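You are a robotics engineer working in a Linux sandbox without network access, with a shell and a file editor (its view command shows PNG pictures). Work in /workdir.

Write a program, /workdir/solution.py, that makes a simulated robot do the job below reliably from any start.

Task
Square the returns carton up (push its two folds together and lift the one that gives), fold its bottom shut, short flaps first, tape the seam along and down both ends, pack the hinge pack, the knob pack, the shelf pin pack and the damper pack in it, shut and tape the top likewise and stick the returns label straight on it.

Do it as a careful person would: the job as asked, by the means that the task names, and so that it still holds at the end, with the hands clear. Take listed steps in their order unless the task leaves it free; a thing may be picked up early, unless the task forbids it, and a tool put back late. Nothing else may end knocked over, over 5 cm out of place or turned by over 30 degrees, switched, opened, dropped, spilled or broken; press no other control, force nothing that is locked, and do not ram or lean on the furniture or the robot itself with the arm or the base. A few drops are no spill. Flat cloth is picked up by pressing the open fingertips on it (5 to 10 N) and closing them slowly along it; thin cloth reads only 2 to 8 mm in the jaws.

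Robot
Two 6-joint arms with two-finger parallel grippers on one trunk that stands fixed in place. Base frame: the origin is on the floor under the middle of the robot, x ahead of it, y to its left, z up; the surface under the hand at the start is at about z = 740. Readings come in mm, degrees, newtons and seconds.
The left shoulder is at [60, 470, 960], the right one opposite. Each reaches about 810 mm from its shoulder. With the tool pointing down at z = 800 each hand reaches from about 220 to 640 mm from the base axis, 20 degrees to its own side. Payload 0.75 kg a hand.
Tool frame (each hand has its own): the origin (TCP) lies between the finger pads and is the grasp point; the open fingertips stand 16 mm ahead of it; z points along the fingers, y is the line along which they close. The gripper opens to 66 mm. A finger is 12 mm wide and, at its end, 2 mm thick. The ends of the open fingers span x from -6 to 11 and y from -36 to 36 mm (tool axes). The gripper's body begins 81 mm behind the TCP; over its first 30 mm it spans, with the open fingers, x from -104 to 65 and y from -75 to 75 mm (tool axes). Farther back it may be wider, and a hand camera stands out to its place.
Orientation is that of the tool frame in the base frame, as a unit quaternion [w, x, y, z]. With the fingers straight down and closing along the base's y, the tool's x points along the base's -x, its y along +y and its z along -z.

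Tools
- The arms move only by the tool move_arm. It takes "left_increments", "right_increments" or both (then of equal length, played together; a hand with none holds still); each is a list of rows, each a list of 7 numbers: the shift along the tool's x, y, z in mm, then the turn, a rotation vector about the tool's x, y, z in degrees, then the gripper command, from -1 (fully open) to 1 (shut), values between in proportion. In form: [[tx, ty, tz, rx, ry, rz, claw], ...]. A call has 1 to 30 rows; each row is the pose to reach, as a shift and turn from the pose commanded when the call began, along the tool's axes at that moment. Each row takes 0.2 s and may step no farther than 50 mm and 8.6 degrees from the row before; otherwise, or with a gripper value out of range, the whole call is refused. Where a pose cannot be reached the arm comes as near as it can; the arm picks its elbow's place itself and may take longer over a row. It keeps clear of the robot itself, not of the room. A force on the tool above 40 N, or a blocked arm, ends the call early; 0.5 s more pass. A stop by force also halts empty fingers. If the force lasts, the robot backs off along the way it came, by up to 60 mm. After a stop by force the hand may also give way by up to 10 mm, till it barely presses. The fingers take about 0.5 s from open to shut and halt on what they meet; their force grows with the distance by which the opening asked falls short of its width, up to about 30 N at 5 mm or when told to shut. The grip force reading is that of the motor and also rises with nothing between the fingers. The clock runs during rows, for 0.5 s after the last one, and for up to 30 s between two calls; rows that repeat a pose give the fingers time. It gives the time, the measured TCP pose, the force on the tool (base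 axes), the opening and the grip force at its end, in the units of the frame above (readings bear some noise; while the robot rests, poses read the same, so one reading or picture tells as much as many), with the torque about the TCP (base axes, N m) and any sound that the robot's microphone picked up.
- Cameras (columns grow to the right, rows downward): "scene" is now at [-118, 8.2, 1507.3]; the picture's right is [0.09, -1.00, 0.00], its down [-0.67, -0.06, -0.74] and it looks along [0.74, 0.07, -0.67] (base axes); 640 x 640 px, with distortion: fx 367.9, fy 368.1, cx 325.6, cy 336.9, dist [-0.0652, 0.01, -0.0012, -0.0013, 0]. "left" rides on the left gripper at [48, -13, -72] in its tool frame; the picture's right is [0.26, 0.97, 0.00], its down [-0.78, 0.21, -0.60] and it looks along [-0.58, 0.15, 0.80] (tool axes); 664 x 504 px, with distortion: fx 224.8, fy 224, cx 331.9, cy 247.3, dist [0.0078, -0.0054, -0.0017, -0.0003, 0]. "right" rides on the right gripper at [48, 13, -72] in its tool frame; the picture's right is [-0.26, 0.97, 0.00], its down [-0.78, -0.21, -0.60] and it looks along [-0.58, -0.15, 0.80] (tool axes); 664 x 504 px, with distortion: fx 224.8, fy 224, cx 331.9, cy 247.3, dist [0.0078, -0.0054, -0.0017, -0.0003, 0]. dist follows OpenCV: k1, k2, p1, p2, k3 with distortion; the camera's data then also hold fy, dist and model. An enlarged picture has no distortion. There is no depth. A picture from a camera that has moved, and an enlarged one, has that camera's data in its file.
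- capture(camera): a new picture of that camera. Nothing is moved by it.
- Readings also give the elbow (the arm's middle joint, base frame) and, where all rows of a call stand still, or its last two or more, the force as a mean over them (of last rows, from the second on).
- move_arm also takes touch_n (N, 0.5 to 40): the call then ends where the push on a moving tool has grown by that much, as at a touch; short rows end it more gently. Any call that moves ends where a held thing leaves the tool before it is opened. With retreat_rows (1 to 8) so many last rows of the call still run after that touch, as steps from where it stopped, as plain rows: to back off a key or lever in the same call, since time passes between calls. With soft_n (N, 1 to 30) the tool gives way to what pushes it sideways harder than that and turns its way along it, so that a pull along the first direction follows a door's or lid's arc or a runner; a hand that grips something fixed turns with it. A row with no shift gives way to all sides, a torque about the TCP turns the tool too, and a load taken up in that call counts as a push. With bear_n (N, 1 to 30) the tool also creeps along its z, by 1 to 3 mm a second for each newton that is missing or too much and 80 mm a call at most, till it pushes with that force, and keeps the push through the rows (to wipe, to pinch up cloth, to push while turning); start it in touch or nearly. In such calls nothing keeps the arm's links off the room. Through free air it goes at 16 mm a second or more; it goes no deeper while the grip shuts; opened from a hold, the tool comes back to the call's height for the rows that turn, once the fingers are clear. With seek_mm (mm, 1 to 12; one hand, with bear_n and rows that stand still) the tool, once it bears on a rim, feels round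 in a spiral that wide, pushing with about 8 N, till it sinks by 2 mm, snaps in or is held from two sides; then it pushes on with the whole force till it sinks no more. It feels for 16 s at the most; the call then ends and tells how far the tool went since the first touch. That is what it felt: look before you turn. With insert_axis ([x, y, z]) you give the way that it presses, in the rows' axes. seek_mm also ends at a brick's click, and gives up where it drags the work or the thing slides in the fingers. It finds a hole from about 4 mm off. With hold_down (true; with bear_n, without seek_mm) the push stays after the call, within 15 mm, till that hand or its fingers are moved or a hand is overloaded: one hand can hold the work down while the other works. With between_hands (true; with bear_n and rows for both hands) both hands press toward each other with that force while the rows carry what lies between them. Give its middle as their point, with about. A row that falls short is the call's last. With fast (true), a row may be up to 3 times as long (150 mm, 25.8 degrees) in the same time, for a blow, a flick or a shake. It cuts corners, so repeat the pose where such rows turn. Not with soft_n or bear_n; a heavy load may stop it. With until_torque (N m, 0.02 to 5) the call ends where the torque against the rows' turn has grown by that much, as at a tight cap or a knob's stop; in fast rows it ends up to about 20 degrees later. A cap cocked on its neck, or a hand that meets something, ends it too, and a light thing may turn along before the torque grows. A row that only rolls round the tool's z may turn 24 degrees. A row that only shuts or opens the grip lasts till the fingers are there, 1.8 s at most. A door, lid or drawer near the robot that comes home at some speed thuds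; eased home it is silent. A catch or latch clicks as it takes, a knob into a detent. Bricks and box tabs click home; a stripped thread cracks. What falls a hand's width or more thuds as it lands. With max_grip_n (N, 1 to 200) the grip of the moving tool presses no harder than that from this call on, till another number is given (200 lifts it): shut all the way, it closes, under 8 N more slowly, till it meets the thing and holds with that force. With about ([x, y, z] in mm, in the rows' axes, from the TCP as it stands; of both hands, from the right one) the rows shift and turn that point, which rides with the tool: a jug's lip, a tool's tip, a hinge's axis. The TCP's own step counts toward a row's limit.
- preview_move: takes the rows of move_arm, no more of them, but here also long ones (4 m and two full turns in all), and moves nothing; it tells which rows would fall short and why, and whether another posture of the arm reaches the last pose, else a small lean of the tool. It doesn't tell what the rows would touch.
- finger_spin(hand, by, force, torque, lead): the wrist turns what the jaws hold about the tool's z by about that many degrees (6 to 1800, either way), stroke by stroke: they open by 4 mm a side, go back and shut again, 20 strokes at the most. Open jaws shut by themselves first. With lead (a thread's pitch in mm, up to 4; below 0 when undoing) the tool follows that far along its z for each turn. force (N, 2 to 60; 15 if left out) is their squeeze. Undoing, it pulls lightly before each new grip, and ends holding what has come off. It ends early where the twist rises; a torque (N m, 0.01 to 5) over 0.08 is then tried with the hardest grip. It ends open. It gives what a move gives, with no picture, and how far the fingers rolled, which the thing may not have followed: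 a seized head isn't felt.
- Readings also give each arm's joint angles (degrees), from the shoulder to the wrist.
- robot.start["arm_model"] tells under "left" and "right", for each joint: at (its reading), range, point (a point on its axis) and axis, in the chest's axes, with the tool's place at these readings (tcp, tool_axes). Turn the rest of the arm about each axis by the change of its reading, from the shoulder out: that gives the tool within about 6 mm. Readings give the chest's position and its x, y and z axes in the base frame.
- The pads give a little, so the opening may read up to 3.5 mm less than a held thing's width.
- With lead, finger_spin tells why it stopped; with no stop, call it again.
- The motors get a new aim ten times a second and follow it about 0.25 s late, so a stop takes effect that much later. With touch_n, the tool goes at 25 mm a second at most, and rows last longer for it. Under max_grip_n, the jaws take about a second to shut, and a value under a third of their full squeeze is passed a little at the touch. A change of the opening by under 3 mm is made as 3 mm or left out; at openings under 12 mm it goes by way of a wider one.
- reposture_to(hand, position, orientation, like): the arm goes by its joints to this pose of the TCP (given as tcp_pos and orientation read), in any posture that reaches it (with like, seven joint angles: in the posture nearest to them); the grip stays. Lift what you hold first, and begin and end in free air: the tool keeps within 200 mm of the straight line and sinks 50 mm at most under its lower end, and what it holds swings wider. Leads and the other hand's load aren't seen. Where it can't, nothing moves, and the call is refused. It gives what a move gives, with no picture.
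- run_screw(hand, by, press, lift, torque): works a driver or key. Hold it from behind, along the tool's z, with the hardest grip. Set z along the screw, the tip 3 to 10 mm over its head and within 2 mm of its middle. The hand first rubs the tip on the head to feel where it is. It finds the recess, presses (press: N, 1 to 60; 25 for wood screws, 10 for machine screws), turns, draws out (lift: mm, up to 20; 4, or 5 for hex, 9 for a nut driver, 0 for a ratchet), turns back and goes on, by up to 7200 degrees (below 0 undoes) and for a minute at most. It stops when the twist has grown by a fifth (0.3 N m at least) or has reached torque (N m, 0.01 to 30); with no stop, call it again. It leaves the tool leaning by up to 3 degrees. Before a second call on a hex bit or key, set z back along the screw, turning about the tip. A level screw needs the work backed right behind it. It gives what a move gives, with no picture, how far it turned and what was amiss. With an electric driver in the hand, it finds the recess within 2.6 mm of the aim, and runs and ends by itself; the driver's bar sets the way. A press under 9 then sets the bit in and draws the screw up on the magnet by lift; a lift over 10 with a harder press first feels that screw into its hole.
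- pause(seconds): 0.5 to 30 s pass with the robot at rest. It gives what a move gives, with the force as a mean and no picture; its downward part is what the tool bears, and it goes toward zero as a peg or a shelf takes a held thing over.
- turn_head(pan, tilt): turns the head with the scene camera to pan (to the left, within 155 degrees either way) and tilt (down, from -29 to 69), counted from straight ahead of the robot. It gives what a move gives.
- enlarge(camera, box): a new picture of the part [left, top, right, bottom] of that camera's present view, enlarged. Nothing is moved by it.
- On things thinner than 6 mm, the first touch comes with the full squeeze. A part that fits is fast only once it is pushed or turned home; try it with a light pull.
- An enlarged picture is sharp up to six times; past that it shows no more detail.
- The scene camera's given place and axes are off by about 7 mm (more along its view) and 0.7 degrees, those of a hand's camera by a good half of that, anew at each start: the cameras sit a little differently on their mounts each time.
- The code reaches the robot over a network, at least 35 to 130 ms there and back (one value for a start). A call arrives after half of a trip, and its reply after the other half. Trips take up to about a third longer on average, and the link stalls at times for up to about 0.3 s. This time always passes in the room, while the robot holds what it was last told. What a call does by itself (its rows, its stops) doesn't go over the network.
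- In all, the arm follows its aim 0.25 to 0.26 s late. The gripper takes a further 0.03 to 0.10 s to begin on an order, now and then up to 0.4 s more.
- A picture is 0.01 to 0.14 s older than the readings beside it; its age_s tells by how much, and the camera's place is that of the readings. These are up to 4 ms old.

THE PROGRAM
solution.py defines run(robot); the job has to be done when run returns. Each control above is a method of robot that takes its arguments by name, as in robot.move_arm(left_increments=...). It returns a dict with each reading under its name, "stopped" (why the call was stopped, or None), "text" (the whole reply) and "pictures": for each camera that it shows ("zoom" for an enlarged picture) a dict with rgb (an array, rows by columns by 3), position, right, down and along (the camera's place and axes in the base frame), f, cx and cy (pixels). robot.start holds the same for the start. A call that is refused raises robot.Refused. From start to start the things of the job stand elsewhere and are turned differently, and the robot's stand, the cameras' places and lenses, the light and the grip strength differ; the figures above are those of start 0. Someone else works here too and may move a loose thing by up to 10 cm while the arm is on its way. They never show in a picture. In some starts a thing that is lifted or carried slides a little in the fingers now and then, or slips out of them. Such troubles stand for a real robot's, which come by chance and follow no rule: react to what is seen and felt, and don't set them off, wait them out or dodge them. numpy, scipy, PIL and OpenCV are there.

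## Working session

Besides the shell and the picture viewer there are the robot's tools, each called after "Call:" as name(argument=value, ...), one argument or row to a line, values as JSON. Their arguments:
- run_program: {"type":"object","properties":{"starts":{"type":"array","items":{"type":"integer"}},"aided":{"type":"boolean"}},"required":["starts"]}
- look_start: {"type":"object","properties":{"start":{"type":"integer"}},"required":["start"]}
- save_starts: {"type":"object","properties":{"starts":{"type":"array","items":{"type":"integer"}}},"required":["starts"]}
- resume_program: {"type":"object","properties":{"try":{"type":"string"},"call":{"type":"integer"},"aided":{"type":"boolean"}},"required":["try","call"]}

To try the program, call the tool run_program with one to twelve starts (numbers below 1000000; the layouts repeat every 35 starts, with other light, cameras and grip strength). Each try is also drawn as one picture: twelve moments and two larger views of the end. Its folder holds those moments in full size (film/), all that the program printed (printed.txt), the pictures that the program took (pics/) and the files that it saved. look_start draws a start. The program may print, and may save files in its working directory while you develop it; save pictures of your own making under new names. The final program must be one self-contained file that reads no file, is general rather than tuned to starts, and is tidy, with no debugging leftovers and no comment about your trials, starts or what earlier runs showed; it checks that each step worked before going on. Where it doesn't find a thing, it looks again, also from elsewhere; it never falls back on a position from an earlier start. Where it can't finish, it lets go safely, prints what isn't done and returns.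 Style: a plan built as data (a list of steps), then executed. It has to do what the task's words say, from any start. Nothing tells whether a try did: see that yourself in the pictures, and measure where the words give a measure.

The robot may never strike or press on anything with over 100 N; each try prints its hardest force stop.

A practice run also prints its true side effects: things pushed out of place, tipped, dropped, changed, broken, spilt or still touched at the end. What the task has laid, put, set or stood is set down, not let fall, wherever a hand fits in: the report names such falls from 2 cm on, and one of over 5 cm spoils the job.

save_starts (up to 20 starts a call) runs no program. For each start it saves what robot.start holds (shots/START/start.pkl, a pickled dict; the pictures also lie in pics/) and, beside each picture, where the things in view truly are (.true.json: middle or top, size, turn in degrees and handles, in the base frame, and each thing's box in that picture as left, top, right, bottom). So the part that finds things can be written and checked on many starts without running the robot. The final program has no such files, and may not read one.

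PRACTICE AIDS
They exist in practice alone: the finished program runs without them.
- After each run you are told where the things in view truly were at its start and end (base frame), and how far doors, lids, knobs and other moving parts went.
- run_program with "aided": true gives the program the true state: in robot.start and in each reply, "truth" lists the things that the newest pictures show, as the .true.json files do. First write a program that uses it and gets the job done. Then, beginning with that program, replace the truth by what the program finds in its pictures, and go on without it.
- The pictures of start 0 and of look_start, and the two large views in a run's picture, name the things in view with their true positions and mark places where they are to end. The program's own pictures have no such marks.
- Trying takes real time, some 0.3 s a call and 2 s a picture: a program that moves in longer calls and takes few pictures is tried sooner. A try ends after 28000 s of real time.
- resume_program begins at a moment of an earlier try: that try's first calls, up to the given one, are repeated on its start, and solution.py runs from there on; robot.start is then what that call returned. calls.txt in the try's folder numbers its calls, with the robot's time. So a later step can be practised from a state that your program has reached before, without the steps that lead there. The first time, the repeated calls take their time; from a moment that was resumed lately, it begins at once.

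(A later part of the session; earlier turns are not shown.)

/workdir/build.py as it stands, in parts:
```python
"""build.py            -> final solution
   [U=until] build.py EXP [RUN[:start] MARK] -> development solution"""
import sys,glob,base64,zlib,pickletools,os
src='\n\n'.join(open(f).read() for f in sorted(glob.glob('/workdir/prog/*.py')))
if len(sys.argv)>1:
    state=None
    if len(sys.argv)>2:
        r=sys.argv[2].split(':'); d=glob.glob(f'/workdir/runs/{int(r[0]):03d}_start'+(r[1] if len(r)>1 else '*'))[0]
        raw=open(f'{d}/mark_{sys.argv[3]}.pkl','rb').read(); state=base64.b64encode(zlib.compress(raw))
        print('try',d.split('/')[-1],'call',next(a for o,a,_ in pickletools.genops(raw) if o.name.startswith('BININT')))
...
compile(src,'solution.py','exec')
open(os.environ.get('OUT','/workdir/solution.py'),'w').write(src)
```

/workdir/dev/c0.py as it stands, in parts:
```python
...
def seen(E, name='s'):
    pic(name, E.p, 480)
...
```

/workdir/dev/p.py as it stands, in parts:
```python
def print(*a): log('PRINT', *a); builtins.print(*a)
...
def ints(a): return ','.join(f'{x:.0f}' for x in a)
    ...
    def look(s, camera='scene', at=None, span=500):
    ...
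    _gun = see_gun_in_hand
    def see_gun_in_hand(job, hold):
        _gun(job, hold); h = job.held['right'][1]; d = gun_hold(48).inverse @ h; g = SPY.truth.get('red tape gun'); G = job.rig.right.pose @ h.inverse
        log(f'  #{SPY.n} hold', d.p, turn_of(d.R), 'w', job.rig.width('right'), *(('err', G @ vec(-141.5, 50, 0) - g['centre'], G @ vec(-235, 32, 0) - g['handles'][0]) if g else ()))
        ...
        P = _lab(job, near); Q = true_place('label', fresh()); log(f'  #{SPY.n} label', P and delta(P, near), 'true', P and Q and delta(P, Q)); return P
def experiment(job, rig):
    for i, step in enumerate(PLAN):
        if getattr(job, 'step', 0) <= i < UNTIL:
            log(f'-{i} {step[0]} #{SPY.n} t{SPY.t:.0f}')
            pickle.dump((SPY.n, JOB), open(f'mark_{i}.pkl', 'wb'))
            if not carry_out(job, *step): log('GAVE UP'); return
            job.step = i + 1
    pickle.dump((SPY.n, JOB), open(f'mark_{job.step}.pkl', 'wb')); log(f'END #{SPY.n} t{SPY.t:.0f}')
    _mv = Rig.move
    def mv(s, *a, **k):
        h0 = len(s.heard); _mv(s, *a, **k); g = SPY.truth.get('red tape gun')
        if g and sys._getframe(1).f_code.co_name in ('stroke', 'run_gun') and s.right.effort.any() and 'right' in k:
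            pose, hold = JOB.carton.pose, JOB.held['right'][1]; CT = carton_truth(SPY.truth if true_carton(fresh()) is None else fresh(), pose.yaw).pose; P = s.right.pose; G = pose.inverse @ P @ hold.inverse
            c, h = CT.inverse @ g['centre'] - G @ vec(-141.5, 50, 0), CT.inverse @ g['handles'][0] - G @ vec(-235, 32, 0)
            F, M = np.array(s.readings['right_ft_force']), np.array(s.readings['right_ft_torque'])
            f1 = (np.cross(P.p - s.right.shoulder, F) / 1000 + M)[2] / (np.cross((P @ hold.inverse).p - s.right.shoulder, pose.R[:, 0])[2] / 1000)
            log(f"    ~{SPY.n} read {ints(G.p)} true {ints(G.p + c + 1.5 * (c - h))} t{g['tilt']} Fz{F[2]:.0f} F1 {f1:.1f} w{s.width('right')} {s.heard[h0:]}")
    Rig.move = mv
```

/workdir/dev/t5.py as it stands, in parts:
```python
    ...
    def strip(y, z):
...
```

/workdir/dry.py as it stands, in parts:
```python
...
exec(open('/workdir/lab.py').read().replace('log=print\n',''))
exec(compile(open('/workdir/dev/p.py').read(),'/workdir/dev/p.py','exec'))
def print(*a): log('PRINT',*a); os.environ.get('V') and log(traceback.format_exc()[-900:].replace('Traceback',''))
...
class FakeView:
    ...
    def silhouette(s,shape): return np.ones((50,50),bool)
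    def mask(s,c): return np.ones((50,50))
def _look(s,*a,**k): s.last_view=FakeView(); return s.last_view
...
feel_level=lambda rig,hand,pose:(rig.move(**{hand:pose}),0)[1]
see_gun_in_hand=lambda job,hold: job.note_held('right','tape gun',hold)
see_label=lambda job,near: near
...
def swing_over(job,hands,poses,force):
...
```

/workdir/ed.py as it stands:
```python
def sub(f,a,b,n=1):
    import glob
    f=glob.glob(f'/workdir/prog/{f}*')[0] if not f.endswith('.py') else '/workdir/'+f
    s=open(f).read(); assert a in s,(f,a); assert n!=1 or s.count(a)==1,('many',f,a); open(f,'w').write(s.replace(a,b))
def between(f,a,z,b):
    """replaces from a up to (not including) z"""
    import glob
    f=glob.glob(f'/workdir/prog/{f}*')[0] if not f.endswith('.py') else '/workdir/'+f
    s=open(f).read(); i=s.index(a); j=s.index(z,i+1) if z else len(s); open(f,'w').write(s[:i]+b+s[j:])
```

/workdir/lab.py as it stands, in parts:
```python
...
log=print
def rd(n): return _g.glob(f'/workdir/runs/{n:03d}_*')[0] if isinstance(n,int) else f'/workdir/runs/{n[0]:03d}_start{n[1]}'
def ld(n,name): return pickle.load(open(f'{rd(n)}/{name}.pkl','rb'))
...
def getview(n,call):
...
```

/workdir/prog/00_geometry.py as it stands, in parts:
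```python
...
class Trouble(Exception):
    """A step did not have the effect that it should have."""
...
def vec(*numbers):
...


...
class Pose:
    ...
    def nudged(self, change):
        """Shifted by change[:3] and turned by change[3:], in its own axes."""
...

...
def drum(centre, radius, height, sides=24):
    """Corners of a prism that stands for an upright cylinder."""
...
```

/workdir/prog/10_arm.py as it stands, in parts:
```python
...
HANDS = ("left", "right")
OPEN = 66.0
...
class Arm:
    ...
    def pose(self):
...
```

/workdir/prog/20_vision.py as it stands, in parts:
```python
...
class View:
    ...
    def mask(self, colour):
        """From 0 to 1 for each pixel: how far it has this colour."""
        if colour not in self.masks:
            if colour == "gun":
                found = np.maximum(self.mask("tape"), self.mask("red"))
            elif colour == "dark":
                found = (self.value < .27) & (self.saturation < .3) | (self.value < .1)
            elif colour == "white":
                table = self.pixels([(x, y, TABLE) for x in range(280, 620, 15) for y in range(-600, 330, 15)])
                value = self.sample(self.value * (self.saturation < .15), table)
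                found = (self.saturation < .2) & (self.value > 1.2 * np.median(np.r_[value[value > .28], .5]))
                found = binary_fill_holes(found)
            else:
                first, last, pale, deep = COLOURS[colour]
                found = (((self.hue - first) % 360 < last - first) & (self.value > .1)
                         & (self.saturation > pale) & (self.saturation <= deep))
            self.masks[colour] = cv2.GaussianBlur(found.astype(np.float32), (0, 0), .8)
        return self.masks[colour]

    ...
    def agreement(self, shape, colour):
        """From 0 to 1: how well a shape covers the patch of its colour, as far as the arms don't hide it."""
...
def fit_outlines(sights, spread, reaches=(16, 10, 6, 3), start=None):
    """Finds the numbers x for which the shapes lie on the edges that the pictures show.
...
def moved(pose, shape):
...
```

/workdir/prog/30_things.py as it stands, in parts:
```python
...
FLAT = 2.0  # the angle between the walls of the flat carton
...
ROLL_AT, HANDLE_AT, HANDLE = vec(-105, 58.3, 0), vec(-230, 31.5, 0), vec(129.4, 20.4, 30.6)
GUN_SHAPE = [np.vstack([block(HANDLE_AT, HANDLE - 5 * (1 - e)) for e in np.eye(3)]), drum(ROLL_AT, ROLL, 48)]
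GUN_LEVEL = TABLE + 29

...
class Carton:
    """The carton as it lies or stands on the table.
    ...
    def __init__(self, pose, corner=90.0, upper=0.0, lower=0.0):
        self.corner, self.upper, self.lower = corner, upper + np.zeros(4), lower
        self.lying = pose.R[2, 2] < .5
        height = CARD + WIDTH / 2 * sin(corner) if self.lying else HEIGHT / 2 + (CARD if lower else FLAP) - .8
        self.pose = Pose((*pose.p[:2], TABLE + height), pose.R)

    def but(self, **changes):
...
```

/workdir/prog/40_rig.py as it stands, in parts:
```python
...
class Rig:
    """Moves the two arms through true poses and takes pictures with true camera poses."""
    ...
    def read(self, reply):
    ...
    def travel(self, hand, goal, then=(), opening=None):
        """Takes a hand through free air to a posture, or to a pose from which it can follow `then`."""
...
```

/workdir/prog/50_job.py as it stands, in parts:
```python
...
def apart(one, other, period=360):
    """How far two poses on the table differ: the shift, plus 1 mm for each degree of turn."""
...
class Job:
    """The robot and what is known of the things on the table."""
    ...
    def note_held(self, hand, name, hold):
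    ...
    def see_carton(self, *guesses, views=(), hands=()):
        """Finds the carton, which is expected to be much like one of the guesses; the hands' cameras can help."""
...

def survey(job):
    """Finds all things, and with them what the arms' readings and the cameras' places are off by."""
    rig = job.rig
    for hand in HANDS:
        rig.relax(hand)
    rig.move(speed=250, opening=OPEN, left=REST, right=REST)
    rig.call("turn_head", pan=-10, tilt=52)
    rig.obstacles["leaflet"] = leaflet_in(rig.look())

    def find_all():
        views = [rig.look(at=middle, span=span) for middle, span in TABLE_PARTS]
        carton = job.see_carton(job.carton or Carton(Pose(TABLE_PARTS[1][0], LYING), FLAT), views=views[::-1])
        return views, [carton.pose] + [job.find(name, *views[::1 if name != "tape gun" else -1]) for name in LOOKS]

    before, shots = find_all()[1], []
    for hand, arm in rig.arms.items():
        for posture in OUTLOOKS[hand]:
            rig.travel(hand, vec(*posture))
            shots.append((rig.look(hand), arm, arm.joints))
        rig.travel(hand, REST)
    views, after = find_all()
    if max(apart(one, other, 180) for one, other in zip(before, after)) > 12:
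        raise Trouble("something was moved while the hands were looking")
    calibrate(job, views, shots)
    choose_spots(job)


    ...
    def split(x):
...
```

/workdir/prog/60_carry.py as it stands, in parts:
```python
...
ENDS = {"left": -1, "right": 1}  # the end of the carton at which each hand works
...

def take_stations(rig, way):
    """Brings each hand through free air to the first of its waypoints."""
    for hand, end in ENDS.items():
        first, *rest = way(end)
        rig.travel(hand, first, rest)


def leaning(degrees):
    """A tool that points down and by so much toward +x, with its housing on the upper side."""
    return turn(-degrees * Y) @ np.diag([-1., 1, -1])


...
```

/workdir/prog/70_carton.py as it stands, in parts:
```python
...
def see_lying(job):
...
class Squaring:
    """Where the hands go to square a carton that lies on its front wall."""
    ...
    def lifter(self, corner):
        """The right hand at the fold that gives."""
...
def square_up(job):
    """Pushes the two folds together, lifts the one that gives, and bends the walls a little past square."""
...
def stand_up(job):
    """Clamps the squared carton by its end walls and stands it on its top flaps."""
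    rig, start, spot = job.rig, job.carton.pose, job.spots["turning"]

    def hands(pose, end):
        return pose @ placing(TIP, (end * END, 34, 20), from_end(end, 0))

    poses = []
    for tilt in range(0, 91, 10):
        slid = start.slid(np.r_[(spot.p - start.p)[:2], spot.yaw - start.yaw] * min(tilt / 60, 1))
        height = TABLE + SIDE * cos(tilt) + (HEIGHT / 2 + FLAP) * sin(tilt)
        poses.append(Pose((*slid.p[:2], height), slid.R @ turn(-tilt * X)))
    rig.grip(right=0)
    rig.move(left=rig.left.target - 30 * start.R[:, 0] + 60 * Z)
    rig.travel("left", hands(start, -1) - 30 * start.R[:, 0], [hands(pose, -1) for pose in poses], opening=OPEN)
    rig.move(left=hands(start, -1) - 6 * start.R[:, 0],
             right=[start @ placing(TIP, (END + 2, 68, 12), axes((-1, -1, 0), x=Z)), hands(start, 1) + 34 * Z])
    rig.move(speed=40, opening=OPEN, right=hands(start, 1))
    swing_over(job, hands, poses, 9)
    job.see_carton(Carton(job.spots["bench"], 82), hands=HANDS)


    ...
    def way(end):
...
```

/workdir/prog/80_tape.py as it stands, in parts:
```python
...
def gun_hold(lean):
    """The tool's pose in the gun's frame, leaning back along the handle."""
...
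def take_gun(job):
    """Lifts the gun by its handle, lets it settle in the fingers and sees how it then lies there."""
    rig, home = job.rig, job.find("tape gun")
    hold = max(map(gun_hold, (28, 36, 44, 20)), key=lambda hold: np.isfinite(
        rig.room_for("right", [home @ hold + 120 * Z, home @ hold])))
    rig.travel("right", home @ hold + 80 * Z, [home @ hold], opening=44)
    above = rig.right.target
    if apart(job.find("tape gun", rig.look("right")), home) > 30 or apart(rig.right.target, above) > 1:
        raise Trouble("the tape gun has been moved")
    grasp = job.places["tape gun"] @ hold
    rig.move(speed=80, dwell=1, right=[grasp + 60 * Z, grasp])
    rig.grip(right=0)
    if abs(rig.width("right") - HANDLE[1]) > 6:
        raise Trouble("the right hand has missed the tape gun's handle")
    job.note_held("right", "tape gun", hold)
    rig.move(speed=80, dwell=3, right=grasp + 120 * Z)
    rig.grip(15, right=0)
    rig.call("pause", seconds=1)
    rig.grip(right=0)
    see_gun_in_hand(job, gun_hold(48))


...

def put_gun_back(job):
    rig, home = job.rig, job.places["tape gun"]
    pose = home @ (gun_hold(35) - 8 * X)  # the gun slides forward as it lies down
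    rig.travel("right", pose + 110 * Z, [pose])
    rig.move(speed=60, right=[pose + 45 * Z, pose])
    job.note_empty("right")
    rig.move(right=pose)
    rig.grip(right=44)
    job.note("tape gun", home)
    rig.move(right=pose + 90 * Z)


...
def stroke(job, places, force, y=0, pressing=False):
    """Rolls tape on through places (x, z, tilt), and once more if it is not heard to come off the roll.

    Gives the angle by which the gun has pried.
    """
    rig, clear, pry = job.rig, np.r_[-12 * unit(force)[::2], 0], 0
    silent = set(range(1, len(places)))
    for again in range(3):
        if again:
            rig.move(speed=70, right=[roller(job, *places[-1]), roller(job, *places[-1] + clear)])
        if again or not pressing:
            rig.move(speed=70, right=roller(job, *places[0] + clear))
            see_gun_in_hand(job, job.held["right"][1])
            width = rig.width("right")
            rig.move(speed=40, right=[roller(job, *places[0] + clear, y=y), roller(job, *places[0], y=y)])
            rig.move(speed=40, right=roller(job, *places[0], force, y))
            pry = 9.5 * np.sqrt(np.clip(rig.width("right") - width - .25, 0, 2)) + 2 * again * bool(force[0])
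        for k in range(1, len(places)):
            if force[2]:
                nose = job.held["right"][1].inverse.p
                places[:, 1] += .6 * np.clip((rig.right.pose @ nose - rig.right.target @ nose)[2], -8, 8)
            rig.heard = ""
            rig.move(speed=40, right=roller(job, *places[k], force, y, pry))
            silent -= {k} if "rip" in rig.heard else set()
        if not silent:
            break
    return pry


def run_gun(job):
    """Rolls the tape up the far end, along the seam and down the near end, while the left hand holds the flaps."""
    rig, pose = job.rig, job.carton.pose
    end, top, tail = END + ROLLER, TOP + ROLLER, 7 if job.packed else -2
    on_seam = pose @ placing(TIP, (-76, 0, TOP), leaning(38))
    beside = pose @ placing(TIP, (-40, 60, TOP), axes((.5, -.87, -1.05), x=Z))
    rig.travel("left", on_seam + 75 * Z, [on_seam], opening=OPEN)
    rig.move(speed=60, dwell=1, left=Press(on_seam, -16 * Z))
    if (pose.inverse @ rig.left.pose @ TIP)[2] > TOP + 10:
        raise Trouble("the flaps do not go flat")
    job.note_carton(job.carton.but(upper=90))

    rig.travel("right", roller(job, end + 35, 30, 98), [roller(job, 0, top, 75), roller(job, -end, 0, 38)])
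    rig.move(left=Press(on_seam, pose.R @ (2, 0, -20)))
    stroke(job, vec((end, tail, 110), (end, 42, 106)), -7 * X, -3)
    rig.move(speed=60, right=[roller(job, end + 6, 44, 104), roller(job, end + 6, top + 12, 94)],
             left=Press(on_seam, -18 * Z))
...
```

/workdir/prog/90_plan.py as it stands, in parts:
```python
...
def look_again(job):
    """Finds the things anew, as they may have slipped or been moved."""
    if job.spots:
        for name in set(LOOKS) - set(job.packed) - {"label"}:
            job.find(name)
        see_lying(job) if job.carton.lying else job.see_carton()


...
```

View /workdir/my/m.png

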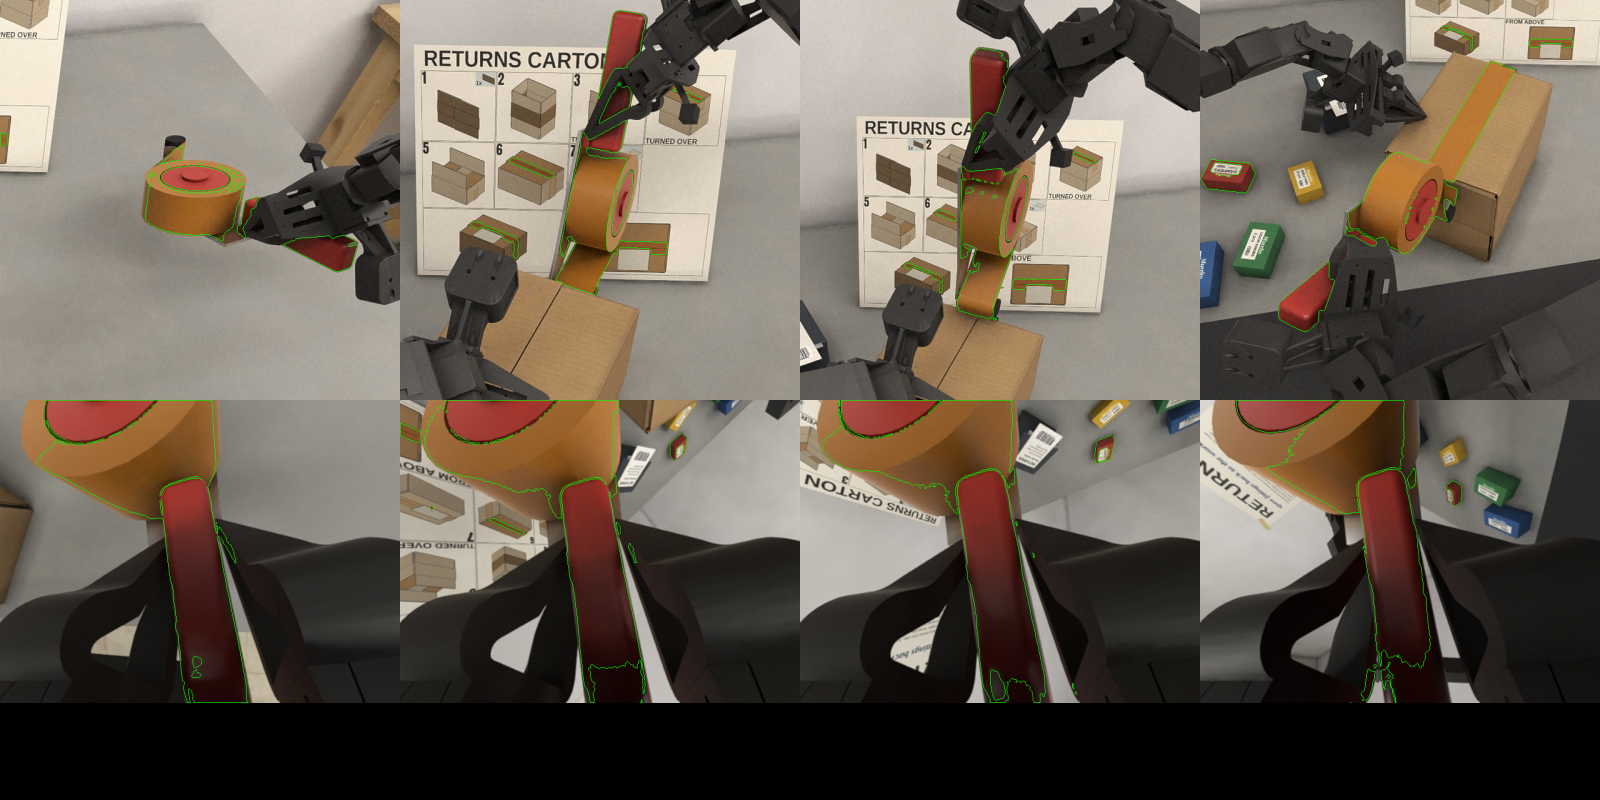

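```bash
cd /workdir && python3 - <<'E'
s=open('dev/p.py').read(); i=s.index('def experiment'); j=s.index('    _mv = Rig.move'); open('dev/p.py','w').write(s[:i]+s[j:]+s[i:j])
E
cat > /tmp/t12.py <<'E'
exec(open('/workdir/lab.py').read())
import re
def test(R,mk):
    n0,job=ld(R,mk); L=open(rd(R)+'/log.txt').read()
    for n in map(int,re.findall(r'#(\d+) hold',L)):
        V=[getview(R,n-1),getview(R,n)]; P=V[1].arms['right'][1]; g=V[1].T['red tape gun']; out=[]
        for mode in (0,1):
            def sights(x):
                G=P@gun_hold(48).nudged(x[:6]).inverse
                return [(v,moved(G,GUN_SHAPE),'warm') for v in V]+[(v,moved(G,[drum(ROLL_AT+24*Z,37+x[6],1)]),'red') for v in V]*mode
            x,e,d=fit_outlines(sights,(4,1,4,1.5,12,4,2),(40,24,12,6,3)); G=P@gun_hold(48).nudged(x[:6]).inverse
            c,h=G@vec(-141.5,50,0)-g['centre'],G@vec(-235,32,0)-g['handles'][0]
            out.append(f"{x} n{e} c{ints(c)} d{ints((c-h)@G.R)}")
        print(R,n,*out,sep=' | ')
test((60,9),'mark_10')
for s in (0,4,23): test((58,s),'mark_10')
E
python3 /tmp/t12.py
```

```text
(60, 9) | 163 | [-4.8  0.2  0.  -0.2 -0.7 -0.2  0. ] n152 c1,1,0 d0,1,1 | [-5.   0.3  0.2  0.  -0.7  0.2 -0.7] n223 c1,1,0 d0,1,1
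(60, 9) | 172 | [-6.5  0.1  1.4  0.2 -0.1  0.1  0. ] n135 c1,-3,-1 d-0,0,1 | [-6.  -0.   1.9  0.5 -0.1 -0.1  0.9] n181 c1,-3,-0 d-0,-0,1
(60, 9) | 179 | [-10.7   0.7  -1.8   0.8  -1.3   0.8   0. ] n124 c3,-3,-2 d-1,-0,1 | [-9.2  0.8 -3.1  1.4 -2.6  1.3  0.9] n161 c3,-2,-2 d-0,-0,3
(60, 9) | 193 | [-12.7   0.3  -2.8  -0.2  -1.    2.    0. ] n78 c7,-3,1 d-0,3,-2 | [-9.3 -1.4  2.8  1.4 -1.4  0.1  1.2] n127 c-0,-1,0 d1,-1,-1
(58, 0) | 171 | [-4.3  0.1 -2.6 -0.2  2.9  0.3  0. ] n147 c-8,4,-4 d-1,1,-2 | [-3.7  0.  -2.2 -0.2  2.9 -0.   0.1] n190 c-9,3,-4 d-1,0,-2
(58, 0) | 358 | [-1.7  0.1 -0.9 -0.2  3.4  0.2  0. ] n151 c-8,5,-3 d-1,2,-1 | [-1.1  0.1 -0.5 -0.2  3.4 -0.   0.1] n194 c-9,4,-3 d-1,2,-1
(58, 4) | 175 | [-2.2  1.7 -1.   0.6  4.  -0.5  0. ] n159 c0,1,-2 d-0,0,-1 | [-1.2  1.6 -0.2  0.6  4.  -0.8 -0.2] n211 c-1,1,-2 d0,0,-1
(58, 4) | 361 | [-3.4  1.6 -1.1  0.5  3.7 -0.4  0. ] n153 c0,1,-3 d1,-0,-2 | [-2.3  1.4 -0.1  0.6  3.7 -0.8 -0.1] n200 c-1,0,-2 d1,-1,-2
(58, 23) | 208 | [-4.5  1.  -0.2  0.7  2.4 -0.2  0. ] n158 c-8,5,-1 d-0,-1,-1 | [-3.7  0.8  0.7  0.9  2.4 -0.6 -0.1] n231 c-9,4,-1 d-0,-1,-1
(58, 23) | 392 | [-3.9  1.1 -0.2  0.7  2.6 -0.3  0. ] n161 c-8,5,-1 d0,0,-1 | [-3.3  0.9  0.4  0.7  2.6 -0.6 -0.2] n232 c-9,4,-1 d1,-0,-1
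```

```bash
cd /workdir && sed -i 's/for mode in (0,1)/for mode in (1,)/; s/\[drum(ROLL_AT+24\*Z,37+x\[6\],1)\]/[drum(ROLL_AT+24*Z,37,1),GUN_SHAPE[0]]/' /tmp/t12.py && python3 /tmp/t12.py
```

```text
(60, 9) | 163 | [-5.5  0.2  0.4  0.2 -0.6  0.2  0. ] n266 c2,1,0 d0,0,1
(60, 9) | 172 | [-5.7  0.   1.8  0.3  0.1 -0.2  0. ] n249 c2,-2,-0 d-0,-0,1
(60, 9) | 179 | [-9.4  0.7 -1.5  0.  -0.7 -0.1  0. ] n209 c3,-2,-1 d-1,-0,0
(60, 9) | 193 | [-9.6 -1.4  2.   1.3 -1.7  1.1  0. ] n131 c1,-1,1 d0,-0,-1
(58, 0) | 171 | [-3.8  0.1 -2.2 -0.3  3.  -0.   0. ] n264 c-9,4,-4 d-1,0,-2
(58, 0) | 358 | [-1.2  0.1 -0.5 -0.2  3.5 -0.1  0. ] n262 c-9,4,-3 d-1,2,-1
(58, 4) | 175 | [-1.2  1.5 -0.1  0.6  4.1 -0.9  0. ] n272 c-1,0,-2 d0,-0,-1
(58, 4) | 361 | [-2.4  1.2  0.   0.6  3.8 -0.9  0. ] n275 c-1,-0,-2 d1,-1,-2
(58, 23) | 208 | [-3.8  0.7  0.5  0.7  2.5 -0.7  0. ] n307 c-9,4,-1 d-0,-1,-1
(58, 23) | 392 | [-3.4  0.8  0.3  0.7  2.6 -0.7  0. ] n313 c-9,4,-1 d1,-0,-1
```

```bash
cd /workdir && cat > /tmp/e.py <<'E'
from ed import *
sub('20','''            if colour == "gun":
                found = np.maximum(self.mask("tape"), self.mask("red"))
            elif colour == "dark":
''','''            if colour == "dark":
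''')
sub('30','GUN_LEVEL =','GUN_REDS = [GUN_SHAPE[0], drum(ROLL_AT + 24 * Z, 37, 1)]  # the handle and the roll\'s core\nGUN_LEVEL =')
between('80','def see_gun_in_hand','def put_gun_back','''def see_gun_in_hand(job):
    rig, hold = job.rig, gun_hold(48)
    views = [rig.look(at=rig.right.pose @ hold.inverse @ ROLL_AT, span=450), rig.look("right")]

    def sights(change):
        gun = rig.right.pose @ hold.nudged(change).inverse
        return [(view, moved(gun, shape), colour) for view in views
                for shape, colour in ((GUN_SHAPE, "warm"), (GUN_REDS, "red"))]

    change, edges, _ = fit_outlines(sights, (6, 1, 5, 1.5, 12, 4), (40, 24, 12, 6, 3))
    if edges < 50:
        raise Trouble("the tape gun does not lie in the hand as it should")
    job.note_held("right", "tape gun", hold.nudged(change))


''')
sub('80','see_gun_in_hand(job, gun_hold(48))','see_gun_in_hand(job)')
sub('80','see_gun_in_hand(job, job.held["right"][1])','see_gun_in_hand(job)')
sub('dev/p.py','def see_gun_in_hand(job, hold):\n        _gun(job, hold)','def see_gun_in_hand(job):\n        _gun(job)')
sub('dry.py',"lambda job,hold: job.note_held('right','tape gun',hold)","lambda job: job.note_held('right','tape gun',gun_hold(48))")
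sub('dry.py',"    def mask(s,c)","    def agreement(s,*a): return 1\n    def mask(s,c)")
between('60','def take_stations','def leaning','''def take_stations(job, way):
    """Brings each hand through free air to the first of its waypoints at the carton."""
    for hand, end in ENDS.items():
        first, *rest = way(end)
        job.rig.travel(hand, first, rest)
    job.check_carton()


''')
sub('50','''

def survey(job):''','''
    def check_carton(self):
        """Makes sure that the carton is still where it was last seen."""
        if self.rig.look(at=self.carton.pose.p, span=640).agreement(self.carton.shape, "brown") < .75:
            raise Trouble("the carton has been moved")


def survey(job):''')
sub('70','take_stations(rig,','take_stations(job,',0)
sub('80','''[on_seam], opening=OPEN)
''','''[on_seam], opening=OPEN)
    job.check_carton()
''')
sub('70','''    rig, start, spot = job.rig, job.carton.pose, job.spots["turning"]
''','''    if not job.carton.lying:
        return
    if apart(job.rig.right.target, Squaring(job.carton).lifter(90)) > 60:
        square_up(job)
    rig, start, spot = job.rig, job.carton.pose, job.spots["turning"]
''')
sub('70','''    swing_over(job, hands, poses, 9)
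    job.see_carton(Carton(job.spots["bench"], 82), hands=HANDS)''','''    swing_over(job, hands, poses, 9)
    job.see_carton(Carton(job.spots["bench"], 82), hands=HANDS)''')
sub('90','''        see_lying(job) if job.carton.lying else job.see_carton()''','''        carton = job.carton
        job.see_carton(carton, *[carton.but(corner=FLAT), carton.but(corner=50), Carton(job.spots["bench"])] * carton.lying)''')
s=open('dev/p.py').read().replace("    _mv = Rig.move","""    _chk = Job.check_carton
    def chk(s):
        try: _chk(s)
        finally: a = s.rig.last_view.agreement(s.carton.shape, 'brown'); a < .86 and log(f'  #{SPY.n} agree {a:.2f}')
    Job.check_carton = chk
    _mv = Rig.move"""); open('dev/p.py','w').write(s)
E
python3 /tmp/e.py; sed -i 's/self.lying = pose.R\[2, 2\] < .5/self.lying = bool(pose.R[2, 2] < .5)/' prog/30_things.py; python3 dry.py 1 2; python3 build.py p; cat > rep.py <<'E'
import sys,glob,re
for d in sorted(glob.glob(f'/workdir/runs/{int(sys.argv[1]):03d}_*'),key=lambda d:int(d.split('start')[1])):
    step='';out=[]
    for l in open(d+'/log.txt').read().split('\n'):
        if l.startswith('-'): step=l.split()[0]
        if l.startswith(('PRINT','GAVE','END','Traceback')) or 'REFUSED' in l or 'agree' in l or 'Error' in l or ('move_arm' in l and not re.search(r'heard: (rip|snap|, )*$',l)): out.append(step+' '+l.replace('PRINT ','').strip()[:130])
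    s=int(d.split('start')[1]); print(f'== {s} (L{s%35})',*out,sep='\n   ' if len(out)>1 else ' ')
E
```

```text
1 c6d1 16:L strain10.0; END #422 t1176
2 c7d1 21:L label0.0; END #438 t1242
```

Call:
run_program(
  starts=[1,2,3,5,6,7,8,10,11,12,14,19],
  aided=true,
)

```text
start 1: the program ran to its end; ended at 1154 s after 531 calls; force stops 0; side effects: none; picture: runs/061_start1/film.png
truly, at the start (base frame, mm): hinge pack middle [349.0, 91.0, 759.0], turned -108.0 degrees; returns carton inside top [390.0, -152.0, 828.0], turned -85.0 degrees; knob pack middle [336.0, 215.0, 758.0], turned 22.0 degrees; shelf pin pack middle [470.0, 79.0, 755.0], turned 24.0 degrees; damper pack middle [534.0, 251.0, 756.0], turned 80.0 degrees; returns label middle [619.0, 118.0, 815.0], turned -98.0 degrees; returns carton left bottom flap middle [342.0, -121.0, 749.0], turned to 0.0 degrees (shut 90.0, open 0.0); returns carton front bottom flap middle [341.0, -156.0, 742.0], turned to 0.0 degrees (shut 90.0, open 0.0); returns carton left wall middle [432.0, -114.0, 749.0], turned to 2.0 degrees (shut 90.0, open 0.0); returns carton back bottom flap middle [355.0, -326.0, 752.0], turned to 0.0 degrees (shut 90.0, open 0.0); returns carton left top flap middle [521.0, -106.0, 749.0], turned to 0.0 degrees (shut 90.0, open 0.0); returns carton front top flap middle [528.0, -141.0, 742.0], turned to 0.0 degrees (shut 90.0, open 0.0); returns carton back wall middle [448.0, -318.0, 752.0], turned to 178.0 degrees (shut 90.0, open 0.0); returns carton back top flap middle [542.0, -310.0, 752.0], turned to 0.0 degrees (shut 90.0, open 0.0)
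truly, at the end (base frame, mm): returns carton middle [447.0, -69.0, 792.0], turned -34.0 degrees; returns label middle [378.0, -179.0, 845.0], turned -123.0 degrees; red tape gun middle [419.0, -614.0, 769.0], turned -13.0 degrees; returns carton back top flap middle [379.0, -181.0, 843.0], turned to 90.2 degrees (shut 90.0, open 0.0); returns carton right top flap middle [465.0, -189.0, 839.0], turned to 89.9 degrees (shut 90.0, open 0.0); returns carton back wall middle [354.0, -216.0, 792.0], turned to 92.2 degrees (shut 90.0, open 0.0); returns carton right wall middle [501.0, -212.0, 792.0], turned to 87.8 degrees (shut 90.0, open 0.0)
truly, parts that move: returns carton left bottom flap turns from 90 (shut) to 0 (open) degrees: 0 at the start, 0 to 103.2 on the way, 89.7 at the end; returns carton front bottom flap turns from 90 (shut) to 0 (open) degrees: 0 at the start, -1.5 to 90.3 on the way, 90 at the end; returns carton left wall turns from 90 (shut) to 0 (open) degrees: 2 at the start, 2 to 117.9 on the way, 87.8 at the end; returns carton back bottom flap turns from 90 (shut) to 0 (open) degrees: 0 at the start, -1.5 to 90.3 on the way, 90 at the end; returns carton left top flap turns from 90 (shut) to 0 (open) degrees: 0 at the start, 0 to 104.3 on the way, 89.9 at the end; returns carton front top flap turns from 90 (shut) to 0 (open) degrees: 0 at the start, 0 to 90.3 on the way, 90.2 at the end; returns carton back wall turns from 90 (shut) to 0 (open) degrees: 178 at the start, 62.1 to 178 on the way, 92.2 at the end; returns carton back top flap turns from 90 (shut) to 0 (open) degrees: 0 at the start, -2.7 to 90.3 on the way, 90.2 at the end
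tape the top: a move ended early (stopped in row 23 (right hand): the held thing left the tool; the commanded pose is now the measured one)

start 2: the program ran to its end; ended at 965 s after 434 calls; force stops 0; side effects: none; picture: runs/061_start2/film.png
truly, at the start (base frame, mm): returns carton middle [300.0, -183.0, 742.0], turned -96.0 degrees; hinge pack middle [283.0, 33.0, 759.0], turned -32.0 degrees; returns carton inside top [256.0, -178.0, 828.0], turned -96.0 degrees; knob pack middle [225.0, 182.0, 758.0], turned -178.0 degrees; shelf pin pack middle [531.0, -153.0, 755.0], turned 126.0 degrees; damper pack middle [367.0, 186.0, 756.0], turned 93.0 degrees; returns label middle [530.0, 114.0, 815.0], turned -72.0 degrees; returns carton back top flap middle [376.0, -361.0, 752.0], turned to 0.0 degrees (shut 90.0, open 0.0); returns carton back wall middle [283.0, -352.0, 752.0], turned to 178.0 degrees (shut 90.0, open 0.0); label feeder middle [555.0, 122.0, 777.0], turned -72.0 degrees; returns carton front top flap middle [393.0, -192.0, 742.0], turned to 0.0 degrees (shut 90.0, open 0.0); returns carton left top flap middle [393.0, -157.0, 749.0], turned to 0.0 degrees (shut 90.0, open 0.0); returns carton left wall middle [303.0, -148.0, 749.0], turned to 2.0 degrees (shut 90.0, open 0.0); returns carton back bottom flap middle [189.0, -342.0, 752.0], turned to 0.0 degrees (shut 90.0, open 0.0); red tape gun middle [374.0, -626.0, 769.0], turned 10.0 degrees; returns carton left bottom flap middle [214.0, -139.0, 749.0], turned to 0.0 degrees (shut 90.0, open 0.0)
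truly, at the end (base frame, mm): returns carton middle [446.0, -56.0, 792.0], turned -96.0 degrees; hinge pack middle [363.0, -6.0, 766.0], turned 84.0 degrees; shelf pin pack middle [361.0, -14.0, 800.0], turned -96.0 degrees; damper pack middle [350.0, -107.0, 799.0], turned 83.0 degrees; returns label middle [530.0, 114.0, 815.0], turned -72.0 degrees; returns carton left top flap middle [370.0, 28.0, 840.0], turned to 88.6 degrees (shut 90.0, open 0.0); returns carton front top flap middle [420.0, -54.0, 878.0], turned to 36.9 degrees (shut 90.0, open 0.0); returns carton left wall middle [373.0, 71.0, 792.0], turned to 87.7 degrees (shut 90.0, open 0.0); label feeder middle [555.0, 122.0, 777.0], turned -72.0 degrees; returns carton left bottom flap middle [370.0, 28.0, 745.0], turned to 89.8 degrees (shut 90.0, open 0.0); returns carton back top flap middle [273.0, -44.0, 886.0], turned to 0.3 degrees (shut 90.0, open 0.0); returns carton front bottom flap middle [403.0, -52.0, 742.0], turned to 90.0 degrees (shut 90.0, open 0.0); returns carton right top flap middle [349.0, -128.0, 844.0], turned to 83.2 degrees (shut 90.0, open 0.0); returns carton back wall middle [273.0, -44.0, 792.0], turned to 92.3 degrees (shut 90.0, open 0.0); returns carton right bottom flap middle [349.0, -128.0, 745.0], turned to 89.8 degrees (shut 90.0, open 0.0); returns carton right wall middle [346.0, -171.0, 792.0], turned to 87.7 degrees (shut 90.0, open 0.0)
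truly, parts that move: returns carton back top flap turns from 90 (shut) to 0 (open) degrees: 0 at the start, -2 to 1.8 on the way, 0.3 at the end; returns carton back wall turns from 90 (shut) to 0 (open) degrees: 178 at the start, 62.5 to 178 on the way, 92.3 at the end; returns carton front top flap turns from 90 (shut) to 0 (open) degrees: 0 at the start, 0 to 72.8 on the way, 36.9 at the end; returns carton left top flap turns from 90 (shut) to 0 (open) degrees: 0 at the start, 0 to 103.4 on the way, 88.6 at the end; returns carton left wall turns from 90 (shut) to 0 (open) degrees: 2 at the start, 2 to 117.5 on the way, 87.7 at the end; returns carton back bottom flap turns from 90 (shut) to 0 (open) degrees: 0 at the start, -1.1 to 90.3 on the way, 90 at the end; returns carton left bottom flap turns from 90 (shut) to 0 (open) degrees: 0 at the start, 0 to 103.5 on the way, 89.8 at the end; returns carton front bottom flap turns from 90 (shut) to 0 (open) degrees: 0 at the start, -1.1 to 90.3 on the way, 90 at the end
fold the far long flap of the top over them: a move ended early (stopped in row 10 (left hand): the held thing left the tool; the commanded pose is now the measured one)
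fold the far long flap of the top over them: the carton has been moved
fold the far long flap of the top over them: the left hand cannot work at [285.  41. 879.]
fold the far long flap of the top over them: the left hand cannot work at [283.  40. 879.]

start 3: the program ran to its end; ended at 1138 s after 502 calls; force stops 0; side effects: none; picture: runs/061_start3/film.png
truly, at the start (base frame, mm): returns carton middle [359.0, -182.0, 742.0], turned -79.0 degrees; hinge pack middle [302.0, 74.0, 759.0], turned 171.0 degrees; returns carton inside top [316.0, -190.0, 828.0], turned -79.0 degrees; knob pack middle [288.0, 230.0, 758.0], turned -104.0 degrees; shelf pin pack middle [472.0, 35.0, 755.0], turned -146.0 degrees; damper pack middle [421.0, 130.0, 756.0], turned -74.0 degrees; returns label middle [547.0, 151.0, 815.0], turned -85.0 degrees; returns carton left wall middle [353.0, -148.0, 749.0], turned to 2.0 degrees (shut 90.0, open 0.0); returns carton left top flap middle [441.0, -131.0, 749.0], turned to 0.0 degrees (shut 90.0, open 0.0); returns carton left bottom flap middle [264.0, -164.0, 749.0], turned to 0.0 degrees (shut 90.0, open 0.0); returns carton front top flap middle [451.0, -164.0, 742.0], turned to 0.0 degrees (shut 90.0, open 0.0); returns carton front bottom flap middle [267.0, -200.0, 742.0], turned to 0.0 degrees (shut 90.0, open 0.0); returns carton back wall middle [391.0, -349.0, 752.0], turned to 178.0 degrees (shut 90.0, open 0.0); returns carton back top flap middle [483.0, -331.0, 752.0], turned to 0.0 degrees (shut 90.0, open 0.0); returns carton back bottom flap middle [299.0, -367.0, 752.0], turned to 0.0 degrees (shut 90.0, open 0.0); label feeder middle [573.0, 153.0, 777.0], turned -85.0 degrees
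truly, at the end (base frame, mm): returns carton middle [440.0, -72.0, 792.0], turned -35.0 degrees; returns label middle [370.0, -180.0, 845.0], turned -123.0 degrees; red tape gun middle [415.0, -631.0, 769.0], turned 9.0 degrees; returns carton back top flap middle [370.0, -182.0, 843.0], turned to 90.2 degrees (shut 90.0, open 0.0); returns carton right top flap middle [456.0, -192.0, 839.0], turned to 90.0 degrees (shut 90.0, open 0.0); returns carton back wall middle [345.0, -218.0, 792.0], turned to 92.3 degrees (shut 90.0, open 0.0); returns carton right wall middle [492.0, -215.0, 792.0], turned to 87.7 degrees (shut 90.0, open 0.0)
truly, parts that move: returns carton left wall turns from 90 (shut) to 0 (open) degrees: 2 at the start, 2 to 118.4 on the way, 87.7 at the end; returns carton left top flap turns from 90 (shut) to 0 (open) degrees: 0 at the start, 0 to 103.9 on the way, 90 at the end; returns carton left bottom flap turns from 90 (shut) to 0 (open) degrees: 0 at the start, 0 to 103.7 on the way, 89.7 at the end; returns carton front top flap turns from 90 (shut) to 0 (open) degrees: 0 at the start, 0 to 90.3 on the way, 90.2 at the end; returns carton front bottom flap turns from 90 (shut) to 0 (open) degrees: 0 at the start, -1.4 to 90.3 on the way, 90 at the end; returns carton back wall turns from 90 (shut) to 0 (open) degrees: 178 at the start, 61.6 to 178 on the way, 92.3 at the end; returns carton back top flap turns from 90 (shut) to 0 (open) degrees: 0 at the start, -1.7 to 90.3 on the way, 90.2 at the end; returns carton back bottom flap turns from 90 (shut) to 0 (open) degrees: 0 at the start, -1.5 to 90.3 on the way, 90 at the end

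start 5: the program ran to its end; ended at 1335 s after 622 calls; force stops 0; side effects: none; picture: runs/061_start5/film.png
truly, at the start (base frame, mm): hinge pack middle [401.0, -61.0, 759.0], turned -106.0 degrees; returns carton inside top [378.0, -280.0, 828.0], turned -61.0 degrees; knob pack middle [385.0, 107.0, 758.0], turned 51.0 degrees; shelf pin pack middle [579.0, -103.0, 755.0], turned -94.0 degrees; damper pack middle [585.0, -16.0, 756.0], turned -90.0 degrees; returns label middle [665.0, -126.0, 815.0], turned -84.0 degrees; returns carton back bottom flap middle [417.0, -453.0, 752.0], turned to 0.0 degrees (shut 90.0, open 0.0); returns carton back wall middle [499.0, -408.0, 752.0], turned to 178.0 degrees (shut 90.0, open 0.0); returns carton front bottom flap middle [335.0, -304.0, 742.0], turned to 0.0 degrees (shut 90.0, open 0.0); returns carton left bottom flap middle [321.0, -271.0, 749.0], turned to 0.0 degrees (shut 90.0, open 0.0); returns carton left wall middle [400.0, -228.0, 749.0], turned to 2.0 degrees (shut 90.0, open 0.0); returns carton back top flap middle [581.0, -362.0, 752.0], turned to 0.0 degrees (shut 90.0, open 0.0); returns carton front top flap middle [499.0, -214.0, 742.0], turned to 0.0 degrees (shut 90.0, open 0.0); returns carton left top flap middle [479.0, -185.0, 749.0], turned to 0.0 degrees (shut 90.0, open 0.0); red tape gun middle [474.0, -726.0, 769.0], turned 10.0 degrees
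truly, at the end (base frame, mm): returns carton middle [437.0, -13.0, 792.0], turned -77.0 degrees; returns label middle [309.0, -43.0, 845.0], turned 12.0 degrees
truly, parts that move: returns carton back bottom flap turns from 90 (shut) to 0 (open) degrees: 0 at the start, -1.1 to 90.3 on the way, 90 at the end; returns carton back wall turns from 90 (shut) to 0 (open) degrees: 178 at the start, 61.3 to 178 on the way, 92.3 at the end; returns carton front bottom flap turns from 90 (shut) to 0 (open) degrees: 0 at the start, -1 to 90.3 on the way, 90 at the end; returns carton left bottom flap turns from 90 (shut) to 0 (open) degrees: 0 at the start, 0 to 103.4 on the way, 89.7 at the end; returns carton left wall turns from 90 (shut) to 0 (open) degrees: 2 at the start, 2 to 118.7 on the way, 87.7 at the end; returns carton back top flap turns from 90 (shut) to 0 (open) degrees: 0 at the start, -1.7 to 90.3 on the way, 90.2 at the end; returns carton front top flap turns from 90 (shut) to 0 (open) degrees: 0 at the start, 0 to 90.3 on the way, 90.2 at the end; returns carton left top flap turns from 90 (shut) to 0 (open) degrees: 0 at the start, -0.1 to 104.7 on the way, 89.9 at the end
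pack the hinge pack: a move ended early (stopped in row 5 (left hand): the held thing left the tool; the commanded pose is now the measured one)
pack the hinge pack: a move ended early (stopped in row 5 (left hand): the held thing left the tool; the commanded pose is now the measured one)
pack the hinge pack: a move ended early (stopped in row 6 (left hand): the held thing left the tool; the commanded pose is now the measured one)
tape the top: the right hand cannot work at [ 587. -718.  763.]

start 6: the program ran to its end; ended at 644 s after 381 calls; force stops 0; side effects: none; picture: runs/061_start6/film.png
truly, at the start (base frame, mm): returns carton middle [411.0, -110.0, 742.0], turned -86.0 degrees; hinge pack middle [348.0, 120.0, 759.0], turned 22.0 degrees; returns carton inside top [367.0, -114.0, 828.0], turned -86.0 degrees; knob pack middle [330.0, 363.0, 758.0], turned -113.0 degrees; shelf pin pack middle [447.0, 108.0, 755.0], turned -79.0 degrees; damper pack middle [381.0, 261.0, 756.0], turned 89.0 degrees; returns label middle [553.0, 204.0, 815.0], turned -101.0 degrees; returns carton left bottom flap middle [319.0, -82.0, 749.0], turned to 0.0 degrees (shut 90.0, open 0.0); returns carton left wall middle [409.0, -75.0, 749.0], turned to 2.0 degrees (shut 90.0, open 0.0); returns carton front bottom flap middle [318.0, -117.0, 742.0], turned to 0.0 degrees (shut 90.0, open 0.0); returns carton left top flap middle [498.0, -68.0, 749.0], turned to 0.0 degrees (shut 90.0, open 0.0); returns carton front top flap middle [505.0, -103.0, 742.0], turned to 0.0 degrees (shut 90.0, open 0.0); returns carton back bottom flap middle [331.0, -287.0, 752.0], turned to 0.0 degrees (shut 90.0, open 0.0); returns carton back wall middle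 [424.0, -280.0, 752.0], turned to 178.0 degrees (shut 90.0, open 0.0); returns carton back top flap middle [518.0, -272.0, 752.0], turned to 0.0 degrees (shut 90.0, open 0.0); label feeder middle [578.0, 199.0, 777.0], turned -101.0 degrees
truly, at the end (base frame, mm): returns carton middle [411.0, -110.0, 742.0], turned -86.0 degrees; hinge pack middle [456.0, 308.0, 759.0], turned -90.0 degrees; returns carton inside top [367.0, -114.0, 828.0], turned -86.0 degrees; knob pack middle [330.0, 363.0, 758.0], turned -113.0 degrees; shelf pin pack middle [455.0, 162.0, 755.0], turned -81.0 degrees; damper pack middle [381.0, 261.0, 756.0], turned 89.0 degrees; returns label middle [553.0, 204.0, 815.0], turned -101.0 degrees; red tape gun middle [474.0, -526.0, 769.0], turned 10.0 degrees; returns carton right bottom flap middle [337.0, -321.0, 745.0], turned to -0.0 degrees (shut 90.0, open 0.0); returns carton back bottom flap middle [331.0, -287.0, 752.0], turned to 0.0 degrees (shut 90.0, open 0.0); returns carton back wall middle [424.0, -280.0, 752.0], turned to 178.0 degrees (shut 90.0, open 0.0); returns carton back top flap middle [518.0, -272.0, 752.0], turned to 0.0 degrees (shut 90.0, open 0.0)
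truly, parts that move: returns carton left bottom flap turns from 90 (shut) to 0 (open) degrees: 0 at the start, 0 to 0 on the way, 0 at the end; returns carton left wall turns from 90 (shut) to 0 (open) degrees: 2 at the start, 2 to 2 on the way, 2 at the end; returns carton front bottom flap turns from 90 (shut) to 0 (open) degrees: 0 at the start, 0 to 0 on the way, 0 at the end; returns carton left top flap turns from 90 (shut) to 0 (open) degrees: 0 at the start, 0 to 0 on the way, 0 at the end; returns carton front top flap turns from 90 (shut) to 0 (open) degrees: 0 at the start, 0 to 0 on the way, 0 at the end; returns carton back bottom flap turns from 90 (shut) to 0 (open) degrees: 0 at the start, 0 to 0 on the way, 0 at the end; returns carton back wall turns from 90 (shut) to 0 (open) degrees: 178 at the start, 178 to 178 on the way, 178 at the end; returns carton back top flap turns from 90 (shut) to 0 (open) degrees: 0 at the start, 0 to 0 on the way, 0 at the end
make room for the carton: the shelf pin pack has been moved
make room for the carton: packs still lie in the way
make room for the carton: packs still lie in the way
make room for the carton: packs still lie in the way

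start 7: the program ran to its end; ended at 386 s after 239 calls; force stops 0; side effects: none; picture: runs/061_start7/film.png
truly, at the start (base frame, mm): hinge pack middle [329.0, -5.0, 759.0], turned 177.0 degrees; returns carton inside top [475.0, -270.0, 828.0], turned -101.0 degrees; knob pack middle [449.0, 57.0, 758.0], turned 53.0 degrees; shelf pin pack middle [630.0, -104.0, 755.0], turned -97.0 degrees; damper pack middle [467.0, 166.0, 756.0], turned -93.0 degrees; returns label middle [595.0, 30.0, 815.0], turned -90.0 degrees; returns carton left bottom flap middle [437.0, -227.0, 749.0], turned to 0.0 degrees (shut 90.0, open 0.0); returns carton front bottom flap middle [427.0, -261.0, 742.0], turned to 0.0 degrees (shut 90.0, open 0.0); returns carton left wall middle [526.0, -244.0, 749.0], turned to 2.0 degrees (shut 90.0, open 0.0); returns carton back bottom flap middle [396.0, -428.0, 752.0], turned to 0.0 degrees (shut 90.0, open 0.0); returns carton back wall middle [488.0, -445.0, 752.0], turned to 178.0 degrees (shut 90.0, open 0.0); returns carton left top flap middle [614.0, -260.0, 749.0], turned to 0.0 degrees (shut 90.0, open 0.0); returns carton front top flap middle [612.0, -295.0, 742.0], turned to 0.0 degrees (shut 90.0, open 0.0); returns carton back top flap middle [581.0, -462.0, 752.0], turned to 0.0 degrees (shut 90.0, open 0.0); label feeder middle [621.0, 30.0, 777.0], turned -90.0 degrees
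truly, at the end (base frame, mm): returns carton middle [399.0, -182.0, 742.0], turned -118.0 degrees; hinge pack middle [386.0, 302.0, 759.0], turned 90.0 degrees; returns carton inside top [359.0, -161.0, 828.0], turned -118.0 degrees; knob pack middle [296.0, 304.0, 758.0], turned -89.0 degrees; shelf pin pack middle [475.0, 304.0, 755.0], turned 90.0 degrees; damper pack middle [467.0, 166.0, 756.0], turned -93.0 degrees; returns label middle [595.0, 30.0, 815.0], turned -90.0 degrees; returns carton back top flap middle [404.0, -376.0, 752.0], turned to 0.0 degrees (shut 90.0, open 0.0); returns carton back wall middle [320.0, -333.0, 752.0], turned to 178.0 degrees (shut 90.0, open 0.0); red tape gun middle [474.0, -676.0, 769.0], turned 10.0 degrees; returns carton back bottom flap middle [237.0, -289.0, 752.0], turned to 0.0 degrees (shut 90.0, open 0.0)
truly, parts that move: returns carton left bottom flap turns from 90 (shut) to 0 (open) degrees: 0 at the start, 0 to 0 on the way, 0 at the end; returns carton front bottom flap turns from 90 (shut) to 0 (open) degrees: 0 at the start, 0 to 0 on the way, 0 at the end; returns carton left wall turns from 90 (shut) to 0 (open) degrees: 2 at the start, 2 to 2 on the way, 2 at the end; returns carton back bottom flap turns from 90 (shut) to 0 (open) degrees: 0 at the start, 0 to 0 on the way, 0 at the end; returns carton back wall turns from 90 (shut) to 0 (open) degrees: 178 at the start, 178 to 178 on the way, 178 at the end; returns carton left top flap turns from 90 (shut) to 0 (open) degrees: 0 at the start, 0 to 0 on the way, 0 at the end; returns carton front top flap turns from 90 (shut) to 0 (open) degrees: 0 at the start, 0 to 0 on the way, 0 at the end; returns carton back top flap turns from 90 (shut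) to 0 (open) degrees: 0 at the start, 0 to 0 on the way, 0 at the end
draw the flat carton within reach: the flat carton does not come along
draw the flat carton within reach: the flat carton does not come along
draw the flat carton within reach: the flat carton does not come along
draw the flat carton within reach: the flat carton does not come along

start 8: the program ran to its end; ended at 759 s after 362 calls; force stops 1, the hardest at 40 N; side effects: none; picture: runs/061_start8/film.png
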